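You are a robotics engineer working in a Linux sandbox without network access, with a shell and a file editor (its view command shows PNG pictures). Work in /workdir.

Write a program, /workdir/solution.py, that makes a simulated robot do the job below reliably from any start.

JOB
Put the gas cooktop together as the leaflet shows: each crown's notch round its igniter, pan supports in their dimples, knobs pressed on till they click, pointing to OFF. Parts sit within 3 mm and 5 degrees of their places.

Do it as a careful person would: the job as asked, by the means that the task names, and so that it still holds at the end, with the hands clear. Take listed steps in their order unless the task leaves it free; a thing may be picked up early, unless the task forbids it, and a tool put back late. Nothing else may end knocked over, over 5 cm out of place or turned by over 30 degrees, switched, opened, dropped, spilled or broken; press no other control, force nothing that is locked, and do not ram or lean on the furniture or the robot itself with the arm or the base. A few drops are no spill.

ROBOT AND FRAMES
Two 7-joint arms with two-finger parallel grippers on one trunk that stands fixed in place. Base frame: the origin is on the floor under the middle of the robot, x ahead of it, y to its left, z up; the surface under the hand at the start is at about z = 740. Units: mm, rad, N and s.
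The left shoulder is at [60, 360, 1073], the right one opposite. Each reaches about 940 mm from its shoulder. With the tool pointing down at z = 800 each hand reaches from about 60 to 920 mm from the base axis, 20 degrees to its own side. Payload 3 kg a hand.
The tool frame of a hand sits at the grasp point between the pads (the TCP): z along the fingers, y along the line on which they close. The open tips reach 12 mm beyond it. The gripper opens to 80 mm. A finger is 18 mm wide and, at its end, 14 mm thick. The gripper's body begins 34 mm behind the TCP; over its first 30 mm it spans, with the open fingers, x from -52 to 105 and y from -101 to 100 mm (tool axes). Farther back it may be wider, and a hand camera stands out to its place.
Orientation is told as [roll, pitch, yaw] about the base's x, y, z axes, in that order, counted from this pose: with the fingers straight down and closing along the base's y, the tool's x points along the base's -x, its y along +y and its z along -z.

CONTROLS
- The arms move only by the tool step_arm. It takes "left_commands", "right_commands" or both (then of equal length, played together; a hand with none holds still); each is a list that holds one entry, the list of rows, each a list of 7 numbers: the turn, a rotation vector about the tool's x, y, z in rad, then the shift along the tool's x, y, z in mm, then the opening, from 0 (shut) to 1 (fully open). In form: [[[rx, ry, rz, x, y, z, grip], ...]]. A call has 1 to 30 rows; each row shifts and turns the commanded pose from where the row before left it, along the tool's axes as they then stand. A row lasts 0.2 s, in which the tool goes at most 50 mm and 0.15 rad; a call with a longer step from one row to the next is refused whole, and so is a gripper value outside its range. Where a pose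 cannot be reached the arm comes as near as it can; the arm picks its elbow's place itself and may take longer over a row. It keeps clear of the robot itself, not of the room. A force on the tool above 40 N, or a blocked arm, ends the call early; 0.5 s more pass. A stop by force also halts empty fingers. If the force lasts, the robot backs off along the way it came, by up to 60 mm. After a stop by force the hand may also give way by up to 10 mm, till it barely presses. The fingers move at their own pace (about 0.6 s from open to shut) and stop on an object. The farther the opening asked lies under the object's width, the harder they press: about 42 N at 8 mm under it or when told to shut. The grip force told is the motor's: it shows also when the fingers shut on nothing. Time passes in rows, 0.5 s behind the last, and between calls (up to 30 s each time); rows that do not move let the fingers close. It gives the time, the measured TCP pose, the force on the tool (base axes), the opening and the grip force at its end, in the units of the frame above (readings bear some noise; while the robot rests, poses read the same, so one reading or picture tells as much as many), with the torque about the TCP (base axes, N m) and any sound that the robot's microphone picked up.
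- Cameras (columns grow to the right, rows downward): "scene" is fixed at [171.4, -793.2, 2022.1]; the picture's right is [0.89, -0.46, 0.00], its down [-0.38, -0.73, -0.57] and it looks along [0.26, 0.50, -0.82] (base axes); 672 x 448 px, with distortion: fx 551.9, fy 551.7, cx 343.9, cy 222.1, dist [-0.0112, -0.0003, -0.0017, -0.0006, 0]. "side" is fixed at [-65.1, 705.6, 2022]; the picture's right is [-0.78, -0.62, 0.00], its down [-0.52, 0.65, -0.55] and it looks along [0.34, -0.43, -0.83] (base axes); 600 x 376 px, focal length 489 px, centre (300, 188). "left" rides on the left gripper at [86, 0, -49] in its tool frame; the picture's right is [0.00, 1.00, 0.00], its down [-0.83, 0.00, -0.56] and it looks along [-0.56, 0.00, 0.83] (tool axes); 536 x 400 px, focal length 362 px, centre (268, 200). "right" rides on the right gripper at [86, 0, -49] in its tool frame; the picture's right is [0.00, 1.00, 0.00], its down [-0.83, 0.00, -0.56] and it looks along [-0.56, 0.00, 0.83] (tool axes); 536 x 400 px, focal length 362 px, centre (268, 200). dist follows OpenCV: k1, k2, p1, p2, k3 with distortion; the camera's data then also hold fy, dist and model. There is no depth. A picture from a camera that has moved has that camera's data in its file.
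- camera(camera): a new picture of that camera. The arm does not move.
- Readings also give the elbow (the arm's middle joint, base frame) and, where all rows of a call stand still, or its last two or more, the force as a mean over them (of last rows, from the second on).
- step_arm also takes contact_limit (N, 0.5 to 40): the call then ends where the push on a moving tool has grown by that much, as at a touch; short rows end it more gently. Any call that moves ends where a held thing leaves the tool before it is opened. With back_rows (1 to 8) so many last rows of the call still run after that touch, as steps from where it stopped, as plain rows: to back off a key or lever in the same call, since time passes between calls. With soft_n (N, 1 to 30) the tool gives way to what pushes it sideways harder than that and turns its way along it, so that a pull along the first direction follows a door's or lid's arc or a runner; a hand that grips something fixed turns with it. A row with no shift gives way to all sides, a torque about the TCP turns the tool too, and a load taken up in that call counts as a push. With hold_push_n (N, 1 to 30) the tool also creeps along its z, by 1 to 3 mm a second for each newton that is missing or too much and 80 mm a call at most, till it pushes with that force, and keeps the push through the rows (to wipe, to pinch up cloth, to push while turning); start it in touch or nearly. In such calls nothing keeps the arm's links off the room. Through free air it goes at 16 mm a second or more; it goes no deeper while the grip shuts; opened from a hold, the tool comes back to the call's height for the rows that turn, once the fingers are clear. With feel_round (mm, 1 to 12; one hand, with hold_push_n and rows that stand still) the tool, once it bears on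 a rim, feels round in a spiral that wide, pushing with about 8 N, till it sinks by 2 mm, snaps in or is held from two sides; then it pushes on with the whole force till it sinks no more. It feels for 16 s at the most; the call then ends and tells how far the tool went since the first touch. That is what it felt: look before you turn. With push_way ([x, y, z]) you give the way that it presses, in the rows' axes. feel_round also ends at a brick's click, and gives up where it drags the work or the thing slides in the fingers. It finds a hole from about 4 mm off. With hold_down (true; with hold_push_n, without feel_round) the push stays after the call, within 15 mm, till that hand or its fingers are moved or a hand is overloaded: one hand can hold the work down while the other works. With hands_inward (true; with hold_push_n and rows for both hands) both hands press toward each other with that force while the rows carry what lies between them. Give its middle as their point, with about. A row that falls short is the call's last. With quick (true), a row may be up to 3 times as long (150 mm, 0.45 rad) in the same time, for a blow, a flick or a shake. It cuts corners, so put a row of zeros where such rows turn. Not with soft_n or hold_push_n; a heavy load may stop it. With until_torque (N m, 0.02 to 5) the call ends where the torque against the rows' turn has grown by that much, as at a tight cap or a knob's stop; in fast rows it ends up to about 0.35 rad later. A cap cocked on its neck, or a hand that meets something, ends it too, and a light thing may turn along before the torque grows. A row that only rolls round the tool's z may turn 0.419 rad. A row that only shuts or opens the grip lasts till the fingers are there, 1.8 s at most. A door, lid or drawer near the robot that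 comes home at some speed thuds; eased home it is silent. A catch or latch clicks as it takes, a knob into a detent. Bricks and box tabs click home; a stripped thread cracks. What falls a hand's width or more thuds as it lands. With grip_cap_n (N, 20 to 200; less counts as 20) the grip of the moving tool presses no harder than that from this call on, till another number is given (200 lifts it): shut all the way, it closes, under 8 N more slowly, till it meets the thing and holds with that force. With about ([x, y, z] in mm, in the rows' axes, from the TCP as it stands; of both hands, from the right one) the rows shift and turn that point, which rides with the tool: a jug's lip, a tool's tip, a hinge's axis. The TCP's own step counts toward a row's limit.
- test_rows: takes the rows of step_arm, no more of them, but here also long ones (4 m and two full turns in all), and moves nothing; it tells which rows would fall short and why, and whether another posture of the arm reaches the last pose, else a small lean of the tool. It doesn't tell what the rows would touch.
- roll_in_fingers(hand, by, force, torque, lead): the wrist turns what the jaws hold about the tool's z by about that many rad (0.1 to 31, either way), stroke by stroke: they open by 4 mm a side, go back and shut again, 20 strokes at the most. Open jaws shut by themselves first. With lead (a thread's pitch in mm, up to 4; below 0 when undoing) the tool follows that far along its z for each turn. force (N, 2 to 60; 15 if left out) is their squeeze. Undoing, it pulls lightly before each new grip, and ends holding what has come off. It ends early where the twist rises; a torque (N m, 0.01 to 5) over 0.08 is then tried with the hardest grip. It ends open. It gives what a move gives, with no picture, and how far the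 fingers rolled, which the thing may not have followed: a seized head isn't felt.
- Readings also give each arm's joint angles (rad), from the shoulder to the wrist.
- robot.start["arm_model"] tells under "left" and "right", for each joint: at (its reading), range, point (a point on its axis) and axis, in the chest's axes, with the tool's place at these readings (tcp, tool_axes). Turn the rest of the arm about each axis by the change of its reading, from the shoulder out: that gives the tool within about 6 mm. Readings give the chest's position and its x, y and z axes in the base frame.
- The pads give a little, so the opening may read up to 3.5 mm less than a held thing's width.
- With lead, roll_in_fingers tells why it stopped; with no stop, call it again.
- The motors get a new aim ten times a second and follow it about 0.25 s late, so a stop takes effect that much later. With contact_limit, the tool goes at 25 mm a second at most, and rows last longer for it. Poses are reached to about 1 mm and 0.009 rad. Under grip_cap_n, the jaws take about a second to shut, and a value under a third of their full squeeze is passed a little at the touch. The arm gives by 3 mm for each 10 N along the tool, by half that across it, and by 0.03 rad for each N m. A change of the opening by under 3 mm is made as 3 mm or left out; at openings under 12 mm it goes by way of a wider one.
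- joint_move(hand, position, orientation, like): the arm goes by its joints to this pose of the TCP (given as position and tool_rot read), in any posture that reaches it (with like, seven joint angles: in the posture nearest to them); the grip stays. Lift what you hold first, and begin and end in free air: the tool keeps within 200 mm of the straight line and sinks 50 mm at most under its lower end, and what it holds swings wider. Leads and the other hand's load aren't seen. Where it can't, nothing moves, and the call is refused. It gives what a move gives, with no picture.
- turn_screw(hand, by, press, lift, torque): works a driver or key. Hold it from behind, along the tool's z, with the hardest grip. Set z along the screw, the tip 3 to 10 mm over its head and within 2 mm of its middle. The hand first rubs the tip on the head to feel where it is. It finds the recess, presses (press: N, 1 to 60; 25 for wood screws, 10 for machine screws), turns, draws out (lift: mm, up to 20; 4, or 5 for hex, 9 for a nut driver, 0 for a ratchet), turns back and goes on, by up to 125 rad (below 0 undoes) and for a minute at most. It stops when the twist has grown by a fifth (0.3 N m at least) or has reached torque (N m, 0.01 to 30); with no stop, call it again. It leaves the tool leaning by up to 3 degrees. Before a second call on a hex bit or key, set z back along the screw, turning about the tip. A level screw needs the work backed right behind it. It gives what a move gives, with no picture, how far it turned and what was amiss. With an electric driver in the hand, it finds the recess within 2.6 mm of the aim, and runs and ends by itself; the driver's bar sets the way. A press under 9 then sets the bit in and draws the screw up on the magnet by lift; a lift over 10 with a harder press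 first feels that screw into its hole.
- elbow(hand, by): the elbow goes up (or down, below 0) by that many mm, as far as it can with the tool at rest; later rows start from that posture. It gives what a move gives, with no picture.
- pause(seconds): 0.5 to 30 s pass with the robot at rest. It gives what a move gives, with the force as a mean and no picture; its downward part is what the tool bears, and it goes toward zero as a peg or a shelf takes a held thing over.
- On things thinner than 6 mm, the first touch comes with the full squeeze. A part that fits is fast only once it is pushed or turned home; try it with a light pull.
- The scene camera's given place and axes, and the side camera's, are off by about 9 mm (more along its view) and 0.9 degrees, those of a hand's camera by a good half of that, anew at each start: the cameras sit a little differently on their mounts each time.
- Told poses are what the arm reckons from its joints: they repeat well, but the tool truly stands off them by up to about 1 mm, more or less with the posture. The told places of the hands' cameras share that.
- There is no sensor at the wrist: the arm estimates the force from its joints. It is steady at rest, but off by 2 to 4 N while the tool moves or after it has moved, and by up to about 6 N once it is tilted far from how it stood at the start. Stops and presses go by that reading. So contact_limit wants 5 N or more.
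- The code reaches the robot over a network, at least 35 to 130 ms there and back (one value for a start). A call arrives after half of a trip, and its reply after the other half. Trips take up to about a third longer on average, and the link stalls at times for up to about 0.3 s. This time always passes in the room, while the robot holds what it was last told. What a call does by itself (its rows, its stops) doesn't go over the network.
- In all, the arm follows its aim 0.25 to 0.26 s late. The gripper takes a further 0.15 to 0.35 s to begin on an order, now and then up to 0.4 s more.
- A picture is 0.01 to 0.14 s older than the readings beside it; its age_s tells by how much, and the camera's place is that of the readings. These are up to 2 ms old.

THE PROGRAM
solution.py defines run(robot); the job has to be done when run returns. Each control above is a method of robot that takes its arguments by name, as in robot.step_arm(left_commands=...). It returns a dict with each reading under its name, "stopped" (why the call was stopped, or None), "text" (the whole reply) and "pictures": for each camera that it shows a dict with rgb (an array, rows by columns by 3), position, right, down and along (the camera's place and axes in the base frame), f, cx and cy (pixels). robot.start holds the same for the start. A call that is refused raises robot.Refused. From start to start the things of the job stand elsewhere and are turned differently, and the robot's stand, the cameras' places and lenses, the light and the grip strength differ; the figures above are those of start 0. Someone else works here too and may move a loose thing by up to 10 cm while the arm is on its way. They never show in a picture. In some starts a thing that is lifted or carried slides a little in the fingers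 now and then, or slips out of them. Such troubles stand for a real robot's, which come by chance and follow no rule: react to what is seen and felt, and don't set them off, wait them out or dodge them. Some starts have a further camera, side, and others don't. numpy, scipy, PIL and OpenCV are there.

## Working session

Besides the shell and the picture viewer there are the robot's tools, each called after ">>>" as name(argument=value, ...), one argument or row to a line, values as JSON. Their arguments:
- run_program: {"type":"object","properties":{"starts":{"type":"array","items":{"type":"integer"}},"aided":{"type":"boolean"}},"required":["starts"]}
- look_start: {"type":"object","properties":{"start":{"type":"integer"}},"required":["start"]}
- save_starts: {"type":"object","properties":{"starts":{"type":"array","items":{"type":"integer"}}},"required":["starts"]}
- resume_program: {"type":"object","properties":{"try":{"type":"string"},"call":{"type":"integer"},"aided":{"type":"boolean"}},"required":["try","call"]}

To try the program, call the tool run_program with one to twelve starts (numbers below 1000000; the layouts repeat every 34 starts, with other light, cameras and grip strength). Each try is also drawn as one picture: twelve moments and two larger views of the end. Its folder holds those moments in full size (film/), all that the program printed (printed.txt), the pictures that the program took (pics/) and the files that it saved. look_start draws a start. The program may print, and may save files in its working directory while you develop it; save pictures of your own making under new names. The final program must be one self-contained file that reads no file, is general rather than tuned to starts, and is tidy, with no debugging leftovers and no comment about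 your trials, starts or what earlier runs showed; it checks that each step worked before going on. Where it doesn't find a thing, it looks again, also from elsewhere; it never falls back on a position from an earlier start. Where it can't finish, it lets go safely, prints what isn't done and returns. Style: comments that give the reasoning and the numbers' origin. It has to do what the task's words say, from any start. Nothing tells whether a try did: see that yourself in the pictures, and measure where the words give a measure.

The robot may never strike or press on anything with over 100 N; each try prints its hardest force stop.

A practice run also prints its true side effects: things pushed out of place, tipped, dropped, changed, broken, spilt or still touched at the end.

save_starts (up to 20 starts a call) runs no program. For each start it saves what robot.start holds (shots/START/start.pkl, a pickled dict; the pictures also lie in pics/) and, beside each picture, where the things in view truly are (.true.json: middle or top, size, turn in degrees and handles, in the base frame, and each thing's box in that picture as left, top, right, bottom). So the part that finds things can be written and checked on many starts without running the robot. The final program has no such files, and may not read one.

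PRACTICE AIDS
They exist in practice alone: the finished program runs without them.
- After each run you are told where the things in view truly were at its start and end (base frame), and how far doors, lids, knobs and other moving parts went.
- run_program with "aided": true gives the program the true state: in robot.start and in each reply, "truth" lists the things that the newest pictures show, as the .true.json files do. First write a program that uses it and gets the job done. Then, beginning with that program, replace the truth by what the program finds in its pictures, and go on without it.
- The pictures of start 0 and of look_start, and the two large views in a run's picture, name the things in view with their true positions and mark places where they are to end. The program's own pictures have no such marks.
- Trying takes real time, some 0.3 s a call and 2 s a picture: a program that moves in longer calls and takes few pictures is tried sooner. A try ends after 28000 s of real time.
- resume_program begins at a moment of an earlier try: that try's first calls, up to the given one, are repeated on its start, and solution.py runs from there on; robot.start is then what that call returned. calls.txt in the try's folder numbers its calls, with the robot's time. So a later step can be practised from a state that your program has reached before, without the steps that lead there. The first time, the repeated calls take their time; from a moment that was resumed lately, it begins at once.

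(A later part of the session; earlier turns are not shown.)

>>> run_program(
  starts=[104,106,91,92,93,94,95,96,97,99,100,101],
  aided=true,
)

```text
start 104: the program ran to its end; ended at 563 s after 344 calls; force stops 1, the hardest at 40 N; side effects: none; picture: runs/025_start104/film.png
truly, at the start (base frame, mm): large burner crown middle [495.0, 793.0, 751.0], turned 113.0 degrees; large burner cap middle [511.0, 641.0, 746.0], turned 73.0 degrees; pan support middle [313.0, 810.0, 762.0], turned -171.0 degrees; spindle seal middle [834.0, 124.0, 744.0], turned 76.0 degrees; small burner crown middle [607.0, 46.0, 751.0], turned 96.0 degrees; small burner cap middle [468.0, -17.0, 746.0], turned -121.0 degrees; pan support middle [309.0, -57.0, 762.0], turned -171.0 degrees; spindle seal middle [471.0, -236.0, 744.0], turned -160.0 degrees; cooktop knob middle [699.0, -188.0, 753.0], turned -86.0 degrees; cooktop knob middle [761.0, 48.0, 753.0], turned 79.0 degrees; leaflet middle [693.0, 321.0, 873.0], turned -93.0 degrees
truly, at the end (base frame, mm): large burner crown middle [405.0, 460.0, 804.0], turned -90.0 degrees; large burner cap middle [405.0, 460.0, 816.0], turned 173.0 degrees; pan support middle [405.0, 460.0, 812.0], turned 90.0 degrees; spindle seal middle [350.0, 123.0, 794.0], turned 136.0 degrees; small burner crown middle [405.0, 265.0, 804.0], turned -90.0 degrees; small burner cap middle [405.0, 265.0, 816.0], turned -41.0 degrees; pan support middle [404.0, 265.0, 812.0], turned -90.0 degrees; spindle seal middle [460.0, 122.0, 794.0], turned -100.0 degrees; cooktop knob middle [460.0, 122.0, 805.0], turned -90.0 degrees; cooktop knob middle [350.0, 122.0, 805.0], turned -90.0 degrees; bearing ring middle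 [580.0, -635.0, 744.0], turned -90.0 degrees; bearing ring middle [560.0, -725.0, 744.0], turned -90.0 degrees; chrome base ring middle [550.0, -815.0, 745.0], turned -90.0 degrees
The cooktop is put together.
time 563 real 550 cpu 45 calls 344 pics 76

start 106: the program ran to its end; ended at 449 s after 298 calls; force stops 0; side effects: none; picture: runs/025_start106/film.png
truly, at the start (base frame, mm): large burner crown middle [527.0, 338.0, 751.0], turned 171.0 degrees; large burner cap middle [576.0, 489.0, 746.0], turned 166.0 degrees; pan support middle [320.0, 411.0, 762.0], turned -101.0 degrees; spindle seal middle [609.0, -275.0, 744.0], turned -95.0 degrees; small burner crown middle [860.0, -352.0, 751.0], turned -155.0 degrees; small burner cap middle [249.0, -281.0, 746.0], turned -46.0 degrees; pan support middle [340.0, -476.0, 762.0], turned 55.0 degrees; spindle seal middle [459.0, -310.0, 744.0], turned 180.0 degrees; cooktop knob middle [719.0, -204.0, 753.0], turned -16.0 degrees; cooktop knob middle [660.0, -341.0, 753.0], turned -14.0 degrees; leaflet middle [745.0, 67.0, 873.0], turned -97.0 degrees; burner carton middle [905.0, 470.0, 790.0], turned -81.0 degrees
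truly, at the end (base frame, mm): large burner crown middle [406.0, 160.0, 804.0], turned -90.0 degrees; large burner cap middle [405.0, 160.0, 816.0], turned 126.0 degrees; pan support middle [405.0, 160.0, 812.0], turned -90.0 degrees; spindle seal middle [461.0, -178.0, 794.0], turned -13.0 degrees; small burner crown middle [406.0, -35.0, 804.0], turned -90.0 degrees; small burner cap middle [406.0, -35.0, 816.0], turned 175.0 degrees; pan support middle [406.0, -35.0, 812.0], turned 90.0 degrees; spindle seal middle [350.0, -178.0, 794.0], turned 180.0 degrees; cooktop knob middle [350.0, -178.0, 805.0], turned -90.0 degrees; cooktop knob middle [460.0, -178.0, 805.0], turned -91.0 degrees
pan support over the large burner: the pan support has been moved
The cooktop is put together.
time 449 real 458 cpu 30 calls 298 pics 70

start 91: the program ran to its end; ended at 562 s after 419 calls; force stops 0; side effects: none; picture: runs/025_start91/film.png
truly, at the start (base frame, mm): large burner crown middle [619.0, 271.0, 751.0], turned -95.0 degrees; large burner cap middle [573.0, 429.0, 746.0], turned -135.0 degrees; pan support middle [402.0, 359.0, 762.0], turned 87.0 degrees; spindle seal middle [664.0, -289.0, 744.0], turned 94.0 degrees; small burner crown middle [686.0, -361.0, 751.0], turned 161.0 degrees; small burner cap middle [700.0, -444.0, 746.0], turned -87.0 degrees; pan support middle [401.0, -432.0, 762.0], turned -160.0 degrees; spindle seal middle [776.0, -398.0, 744.0], turned 15.0 degrees; cooktop knob middle [833.0, -322.0, 753.0], turned 143.0 degrees; cooktop knob middle [787.0, -474.0, 753.0], turned -86.0 degrees; leaflet middle [758.0, -16.0, 873.0], turned -101.0 degrees
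truly, at the end (base frame, mm): large burner crown middle [456.0, 110.0, 804.0], turned -91.0 degrees; large burner cap middle [456.0, 110.0, 816.0], turned -176.0 degrees; pan support middle [455.0, 109.0, 812.0], turned 90.0 degrees; spindle seal middle [400.0, -228.0, 794.0], turned 69.0 degrees; small burner crown middle [456.0, -85.0, 804.0], turned -90.0 degrees; small burner cap middle [455.0, -85.0, 816.0], turned -47.0 degrees; pan support middle [455.0, -85.0, 812.0], turned 180.0 degrees; spindle seal middle [510.0, -227.0, 794.0], turned 136.0 degrees; cooktop knob middle [400.0, -228.0, 805.0], turned -89.0 degrees; cooktop knob middle [510.0, -228.0, 805.0], turned -90.0 degrees
near seal: the spindle seal has been moved
near knob: the knob couldn't be gripped
Not done: large cap, pan support over the large burner
time 562 real 530 cpu 36 calls 419 pics 96

start 92: the program ran to its end; ended at 409 s after 282 calls; force stops 0; side effects: none; picture: runs/025_start92/film.png
truly, at the start (base frame, mm): large burner crown middle [791.0, 347.0, 751.0], turned 2.0 degrees; large burner cap middle [686.0, 430.0, 746.0], turned -76.0 degrees; pan support middle [508.0, 524.0, 762.0], turned -105.0 degrees; spindle seal middle [805.0, -340.0, 744.0], turned -1.0 degrees; small burner crown middle [709.0, -299.0, 751.0], turned -92.0 degrees; small burner cap middle [729.0, -410.0, 746.0], turned 121.0 degrees; pan support middle [524.0, -411.0, 762.0], turned -27.0 degrees; spindle seal middle [810.0, -155.0, 744.0], turned 41.0 degrees; cooktop knob middle [839.0, -253.0, 753.0], turned -57.0 degrees; cooktop knob middle [894.0, -484.0, 753.0], turned -17.0 degrees
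truly, at the end (base frame, mm): large burner crown middle [605.0, 160.0, 804.0], turned -89.0 degrees; large burner cap middle [605.0, 161.0, 816.0], turned -113.0 degrees; pan support middle [605.0, 160.0, 812.0], turned -90.0 degrees; spindle seal middle [660.0, -177.0, 794.0], turned 99.0 degrees; small burner crown middle [606.0, -35.0, 804.0], turned -89.0 degrees; small burner cap middle [606.0, -35.0, 816.0], turned 161.0 degrees; pan support middle [605.0, -35.0, 812.0], turned -90.0 degrees; spindle seal middle [550.0, -178.0, 794.0], turned 122.0 degrees; cooktop knob middle [660.0, -178.0, 805.0], turned -90.0 degrees; cooktop knob middle [550.0, -178.0, 805.0], turned -89.0 degrees
The cooktop is put together.
time 409 real 375 cpu 25 calls 282 pics 66

start 93: the program ran to its end; ended at 457 s after 300 calls; force stops 0; side effects: none; picture: runs/025_start93/film.png
truly, at the start (base frame, mm): large burner crown middle [549.0, 447.0, 751.0], turned -168.0 degrees; large burner cap middle [771.0, 507.0, 746.0], turned -136.0 degrees; pan support middle [361.0, 451.0, 762.0], turned -75.0 degrees; spindle seal middle [827.0, -152.0, 744.0], turned 32.0 degrees; small burner crown middle [899.0, -228.0, 751.0], turned 38.0 degrees; small burner cap middle [576.0, -393.0, 746.0], turned 173.0 degrees; pan support middle [363.0, -384.0, 762.0], turned 73.0 degrees; spindle seal middle [733.0, -451.0, 744.0], turned -87.0 degrees; cooktop knob middle [637.0, -254.0, 753.0], turned -33.0 degrees; cooktop knob middle [646.0, -132.0, 753.0], turned 115.0 degrees; leaflet middle [797.0, 143.0, 873.0], turned -91.0 degrees
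truly, at the end (base frame, mm): large burner crown middle [455.0, 210.0, 804.0], turned -90.0 degrees; large burner cap middle [455.0, 210.0, 816.0], turned -157.0 degrees; pan support middle [456.0, 211.0, 812.0], turned -90.0 degrees; spindle seal middle [400.0, -128.0, 794.0], turned 10.0 degrees; small burner crown middle [456.0, 15.0, 804.0], turned -90.0 degrees; small burner cap middle [455.0, 15.0, 816.0], turned -147.0 degrees; pan support middle [455.0, 16.0, 812.0], turned 90.0 degrees; spindle seal middle [510.0, -128.0, 794.0], turned 13.0 degrees; cooktop knob middle [510.0, -128.0, 805.0], turned -90.0 degrees; cooktop knob middle [400.0, -128.0, 805.0], turned -91.0 degrees
The cooktop is put together.
time 457 real 464 cpu 30 calls 300 pics 69

start 94: the program ran to its end; ended at 458 s after 306 calls; force stops 1, the hardest at 40 N; side effects: none; picture: runs/025_start94/film.png
truly, at the start (base frame, mm): large burner crown middle [624.0, 432.0, 751.0], turned -23.0 degrees; large burner cap middle [747.0, 580.0, 746.0], turned 80.0 degrees; pan support middle [436.0, 540.0, 762.0], turned -22.0 degrees; spindle seal middle [688.0, -114.0, 744.0], turned -125.0 degrees; small burner crown middle [597.0, -232.0, 751.0], turned 178.0 degrees; small burner cap middle [597.0, -314.0, 746.0], turned 26.0 degrees; pan support middle [413.0, -353.0, 762.0], turned -113.0 degrees; spindle seal middle [845.0, -109.0, 744.0], turned -85.0 degrees; cooktop knob middle [859.0, -256.0, 753.0], turned -16.0 degrees; cooktop knob middle [773.0, -369.0, 753.0], turned 90.0 degrees; leaflet middle [826.0, 165.0, 873.0], turned -92.0 degrees
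truly, at the end (base frame, mm): large burner crown middle [505.0, 260.0, 804.0], turned -90.0 degrees; large burner cap middle [504.0, 260.0, 816.0], turned 39.0 degrees; pan support middle [505.0, 260.0, 812.0], turned -90.0 degrees; small burner crown middle [506.0, 65.0, 804.0], turned -89.0 degrees; small burner cap middle [506.0, 65.0, 816.0], turned 66.0 degrees; pan support middle [505.0, 65.0, 812.0], turned -90.0 degrees; cooktop knob middle [450.0, -78.0, 805.0], turned -90.0 degrees; cooktop knob middle [560.0, -78.0, 805.0], turned -89.0 degrees
The cooktop is put together.
time 458 real 462 cpu 36 calls 306 pics 71

start 95: the program ran to its end; ended at 443 s after 287 calls; force stops 0; side effects: none; picture: runs/025_start95/film.png
truly, at the start (base frame, mm): large burner crown middle [534.0, 289.0, 751.0], turned -121.0 degrees; large burner cap middle [668.0, 415.0, 746.0], turned -178.0 degrees; pan support middle [370.0, 429.0, 762.0], turned 5.0 degrees; spindle seal middle [714.0, -454.0, 744.0], turned 127.0 degrees; small burner crown middle [691.0, -253.0, 751.0], turned 88.0 degrees; small burner cap middle [693.0, -571.0, 746.0], turned 139.0 degrees; pan support middle [447.0, -545.0, 762.0], turned 84.0 degrees; spindle seal middle [652.0, -126.0, 744.0], turned 51.0 degrees; cooktop knob middle [730.0, -327.0, 753.0], turned 86.0 degrees; cooktop knob middle [507.0, -400.0, 753.0], turned -156.0 degrees; leaflet middle [809.0, 22.0, 873.0], turned -93.0 degrees
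truly, at the end (base frame, mm): large burner crown middle [456.0, 110.0, 804.0], turned -89.0 degrees; large burner cap middle [456.0, 110.0, 816.0], turned 142.0 degrees; pan support middle [455.0, 109.0, 812.0], turned -90.0 degrees; spindle seal middle [510.0, -228.0, 794.0], turned -133.0 degrees; small burner crown middle [455.0, -85.0, 804.0], turned -90.0 degrees; small burner cap middle [455.0, -85.0, 816.0], turned -161.0 degrees; pan support middle [455.0, -85.0, 812.0], turned 90.0 degrees; spindle seal middle [400.0, -228.0, 794.0], turned 112.0 degrees; cooktop knob middle [400.0, -228.0, 805.0], turned -91.0 degrees; cooktop knob middle [510.0, -228.0, 805.0], turned -90.0 degrees
The cooktop is put together.
time 443 real 433 cpu 29 calls 287 pics 66

start 96: the program ran to its end; ended at 435 s after 300 calls; force stops 0; side effects: none; picture: runs/025_start96/film.png
truly, at the start (base frame, mm): large burner crown middle [557.0, 397.0, 751.0], turned 163.0 degrees; large burner cap middle [669.0, 551.0, 746.0], turned 159.0 degrees; pan support middle [388.0, 513.0, 762.0], turned -7.0 degrees; spindle seal middle [617.0, -242.0, 744.0], turned 74.0 degrees; small burner crown middle [522.0, -227.0, 751.0], turned -93.0 degrees; small burner cap middle [746.0, -273.0, 746.0], turned -134.0 degrees; pan support middle [421.0, -411.0, 762.0], turned -94.0 degrees; spindle seal middle [635.0, -315.0, 744.0], turned 138.0 degrees; cooktop knob middle [873.0, -303.0, 753.0], turned -32.0 degrees; cooktop knob middle [590.0, -437.0, 753.0], turned 89.0 degrees; leaflet middle [725.0, 103.0, 873.0], turned -90.0 degrees
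truly, at the end (base frame, mm): large burner crown middle [456.0, 210.0, 804.0], turned -91.0 degrees; large burner cap middle [455.0, 210.0, 816.0], turned 119.0 degrees; pan support middle [456.0, 210.0, 812.0], turned 0.0 degrees; spindle seal middle [400.0, -128.0, 794.0], turned 54.0 degrees; small burner crown middle [456.0, 15.0, 804.0], turned -91.0 degrees; small burner cap middle [455.0, 15.0, 816.0], turned -94.0 degrees; pan support middle [455.0, 16.0, 812.0], turned 0.0 degrees; spindle seal middle [510.0, -127.0, 794.0], turned -142.0 degrees; cooktop knob middle [400.0, -128.0, 805.0], turned -87.0 degrees; cooktop knob middle [510.0, -128.0, 805.0], turned -90.0 degrees
The cooktop is put together.
time 435 real 449 cpu 30 calls 300 pics 70

start 97: the program ran to its end; ended at 458 s after 310 calls; force stops 0; side effects: none; picture: runs/025_start97/film.png
truly, at the start (base frame, mm): large burner crown middle [724.0, 433.0, 751.0], turned -48.0 degrees; large burner cap middle [890.0, 578.0, 746.0], turned 117.0 degrees; pan support middle [510.0, 485.0, 762.0], turned 129.0 degrees; spindle seal middle [760.0, -223.0, 744.0], turned 57.0 degrees; small burner crown middle [842.0, -227.0, 751.0], turned -146.0 degrees; small burner cap middle [837.0, -388.0, 746.0], turned -36.0 degrees; pan support middle [527.0, -413.0, 762.0], turned 3.0 degrees; spindle seal middle [930.0, -217.0, 744.0], turned -71.0 degrees; cooktop knob middle [843.0, -302.0, 753.0], turned 10.0 degrees; cooktop knob middle [676.0, -286.0, 753.0], turned 135.0 degrees
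truly, at the end (base frame, mm): large burner crown middle [606.0, 210.0, 804.0], turned -90.0 degrees; large burner cap middle [606.0, 209.0, 816.0], turned -23.0 degrees; pan support middle [605.0, 210.0, 812.0], turned 90.0 degrees; spindle seal middle [660.0, -128.0, 794.0], turned 57.0 degrees; small burner crown middle [605.0, 15.0, 804.0], turned -90.0 degrees; small burner cap middle [605.0, 15.0, 816.0], turned -36.0 degrees; pan support middle [605.0, 15.0, 812.0], turned 90.0 degrees; spindle seal middle [550.0, -128.0, 794.0], turned 60.0 degrees; cooktop knob middle [550.0, -128.0, 805.0], turned -89.0 degrees; cooktop knob middle [660.0, -128.0, 805.0], turned -90.0 degrees
near seal: the right arm was stopped: stopped in row 15 (right hand): the held thing left the tool; the commanded pose is now the measured one
The cooktop is put together.
time 458 real 467 cpu 30 calls 310 pics 72

start 99: the program ran to its end; ended at 418 s after 290 calls; force stops 0; side effects: none; picture: runs/025_start99/film.png
truly, at the start (base frame, mm): large burner crown middle [562.0, 381.0, 751.0], turned -63.0 degrees; large burner cap middle [539.0, 580.0, 746.0], turned -21.0 degrees; pan support middle [377.0, 483.0, 762.0], turned -96.0 degrees; spindle seal middle [732.0, -224.0, 744.0], turned -44.0 degrees; small burner crown middle [625.0, -251.0, 751.0], turned -156.0 degrees; small burner cap middle [528.0, -434.0, 746.0], turned 80.0 degrees; pan support middle [360.0, -361.0, 762.0], turned -100.0 degrees; spindle seal middle [759.0, -377.0, 744.0], turned -76.0 degrees; cooktop knob middle [734.0, -457.0, 753.0], turned 129.0 degrees; cooktop knob middle [513.0, -317.0, 753.0], turned -47.0 degrees; leaflet middle [783.0, 104.0, 873.0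], turned -78.0 degrees
truly, at the end (base frame, mm): large burner crown middle [455.0, 210.0, 804.0], turned -89.0 degrees; large burner cap middle [454.0, 210.0, 816.0], turned -61.0 degrees; pan support middle [455.0, 210.0, 812.0], turned 180.0 degrees; spindle seal middle [510.0, -128.0, 794.0], turned 17.0 degrees; small burner crown middle [456.0, 15.0, 804.0], turned -90.0 degrees; small burner cap middle [455.0, 15.0, 816.0], turned 141.0 degrees; pan support middle [456.0, 15.0, 812.0], turned -90.0 degrees; spindle seal middle [400.0, -128.0, 794.0], turned -19.0 degrees; cooktop knob middle [510.0, -128.0, 805.0], turned -90.0 degrees; cooktop knob middle [400.0, -128.0, 805.0], turned -91.0 degrees
far seal: the spindle seal has been moved
The cooktop is put together.
time 418 real 444 cpu 25 calls 290 pics 71

start 100: the program ran to its end; ended at 445 s after 277 calls; force stops 0; side effects: none; picture: runs/025_start100/film.png
truly, at the start (base frame, mm): large burner crown middle [740.0, 441.0, 751.0], turned -62.0 degrees; large burner cap middle [692.0, 554.0, 746.0], turned -65.0 degrees; pan support middle [457.0, 571.0, 762.0], turned 121.0 degrees; spindle seal middle [635.0, -260.0, 744.0], turned -19.0 degrees; small burner crown middle [584.0, -190.0, 751.0], turned 149.0 degrees; small burner cap middle [786.0, -223.0, 746.0], turned 88.0 degrees; pan support middle [424.0, -291.0, 762.0], turned -96.0 degrees; spindle seal middle [564.0, -404.0, 744.0], turned 93.0 degrees; cooktop knob middle [719.0, -445.0, 753.0], turned 25.0 degrees; cooktop knob middle [626.0, -317.0, 753.0], turned -79.0 degrees; leaflet middle [802.0, 139.0, 873.0], turned -100.0 degrees
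truly, at the end (base frame, mm): large burner crown middle [505.0, 261.0, 804.0], turned -90.0 degrees; large burner cap middle [505.0, 261.0, 816.0], turned -105.0 degrees; pan support middle [505.0, 260.0, 812.0], turned -180.0 degrees; small burner crown middle [506.0, 65.0, 804.0], turned -90.0 degrees; small burner cap middle [505.0, 66.0, 816.0], turned 128.0 degrees; pan support middle [505.0, 65.0, 812.0], turned -90.0 degrees; spindle seal middle [560.0, -78.0, 794.0], turned -168.0 degrees; cooktop knob middle [450.0, -78.0, 805.0], turned -91.0 degrees; cooktop knob middle [560.0, -78.0, 805.0], turned -90.0 degrees
The cooktop is put together.
time 445 real 445 cpu 24 calls 277 pics 65

start 101: the program ran to its end; ended at 857 s after 620 calls; force stops 0; side effects: none; picture: runs/025_start101/film.png
truly, at the start (base frame, mm): large burner crown middle [586.0, 374.0, 751.0], turned -40.0 degrees; large burner cap middle [512.0, 512.0, 746.0], turned 88.0 degrees; pan support middle [310.0, 467.0, 762.0], turned -151.0 degrees; spindle seal middle [631.0, -540.0, 744.0], turned 25.0 degrees; small burner crown middle [611.0, -403.0, 751.0], turned -55.0 degrees; small burner cap middle [689.0, -325.0, 746.0], turned -89.0 degrees; pan support middle [434.0, -476.0, 762.0], turned -63.0 degrees; spindle seal middle [614.0, -318.0, 744.0], turned 86.0 degrees; cooktop knob middle [859.0, -258.0, 753.0], turned 55.0 degrees; cooktop knob middle [714.0, -471.0, 753.0], turned 107.0 degrees; leaflet middle [694.0, -29.0, 873.0], turned -94.0 degrees
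truly, at the end (base frame, mm): large burner cap middle [405.0, 160.0, 816.0], turned 28.0 degrees; pan support middle [406.0, 160.0, 812.0], turned 180.0 degrees; small burner crown middle [406.0, -35.0, 804.0], turned -90.0 degrees; small burner cap middle [405.0, -35.0, 816.0], turned -109.0 degrees; pan support middle [405.0, -35.0, 812.0], turned 0.0 degrees; spindle seal middle [350.0, -178.0, 794.0], turned 87.0 degrees; cooktop knob middle [859.0, -258.0, 753.0], turned 55.0 degrees; cooktop knob middle [460.0, -178.0, 805.0], turned -90.0 degrees
near knob: the knob couldn't be gripped
near knob: the knob couldn't be gripped
near knob: the knob couldn't be gripped
near knob: the knob couldn't be gripped
near knob: the knob couldn't be gripped
near knob: the knob couldn't be gripped
near knob: the knob couldn't be gripped
near knob: the knob couldn't be gripped
near knob: the knob couldn't be gripped
near knob: the knob couldn't be gripped
near knob: the knob couldn't be gripped
near knob: the right arm was stopped: it fell short
Not done: near knob
time 857 real 783 cpu 88 calls 620 pics 153
```

```bash
cd /workdir && ls && ls runs | tail -8 && wc -l src/*.py && cat dev/tq.sh dev/ev.sh dev/build.py dev/ed.py
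```

```text
dev
pics
runs
shots
solution.py
src
start0
v
025_start91
025_start92
025_start93
025_start94
025_start95
025_start96
025_start97
025_start99
   73 src/00_head.py
  151 src/10_shapes.py
  280 src/20_view.py
  219 src/30_find.py
  186 src/40_arm.py
  122 src/50_room.py
  324 src/55_scene.py
  504 src/60_job.py
 1859 total
#!/bin/bash
# usage: tq.sh run first last
sed -n "$2,$3p" /workdir/runs/$1*/trace.txt | cut -c1-200 | sed 's/stopped in row \([0-9]*\) (.* hand): the force on the tool changed.*/TOUCH\1/; s/stopped in row \([0-9]*\) (.* hand): the held thing left.*/LEFT\1/; s/contact_limit/cl/; s/, /,/g; s/-0\.0\b/0/g; s/\.0\b//g; s/  */ /g'
#!/bin/bash
grep -n -E "INJECT|ROUND|SEATED|PRINT|SLID" /workdir/runs/$1*/trace.txt | sed 's/, /,/g; s/\.0\b//g; s/  */ /g; s/pan support over the/sup/; s/the commanded pose.*//' | awk '{k=$0; sub(/^[0-9]*: *[0-9]*/,"",k); if(k!=p)print; p=k}' | cut -c1-${2:-210}
import glob,sys
src=''.join(open(f).read() for f in sorted(glob.glob('/workdir/src/*.py')))
for extra in sys.argv[1:]: src+='\n\n'+open(extra).read()
open('/workdir/solution.py','w').write(src.rstrip()+'\n')
print(len(src.splitlines()),'lines')
def sub(p,pairs):
    p='/workdir/'+p; s=open(p).read()
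    for a,b in pairs:
        assert a in s,(p,a)
        s=s.replace(a,b)
    open(p,'w').write(s)
def cut(p,start,end,new):
    p='/workdir/'+p; s=open(p).read(); i=s.index(start); j=s.index(end,i) if end else len(s)
    open(p,'w').write(s[:i]+new+s[j:])
```

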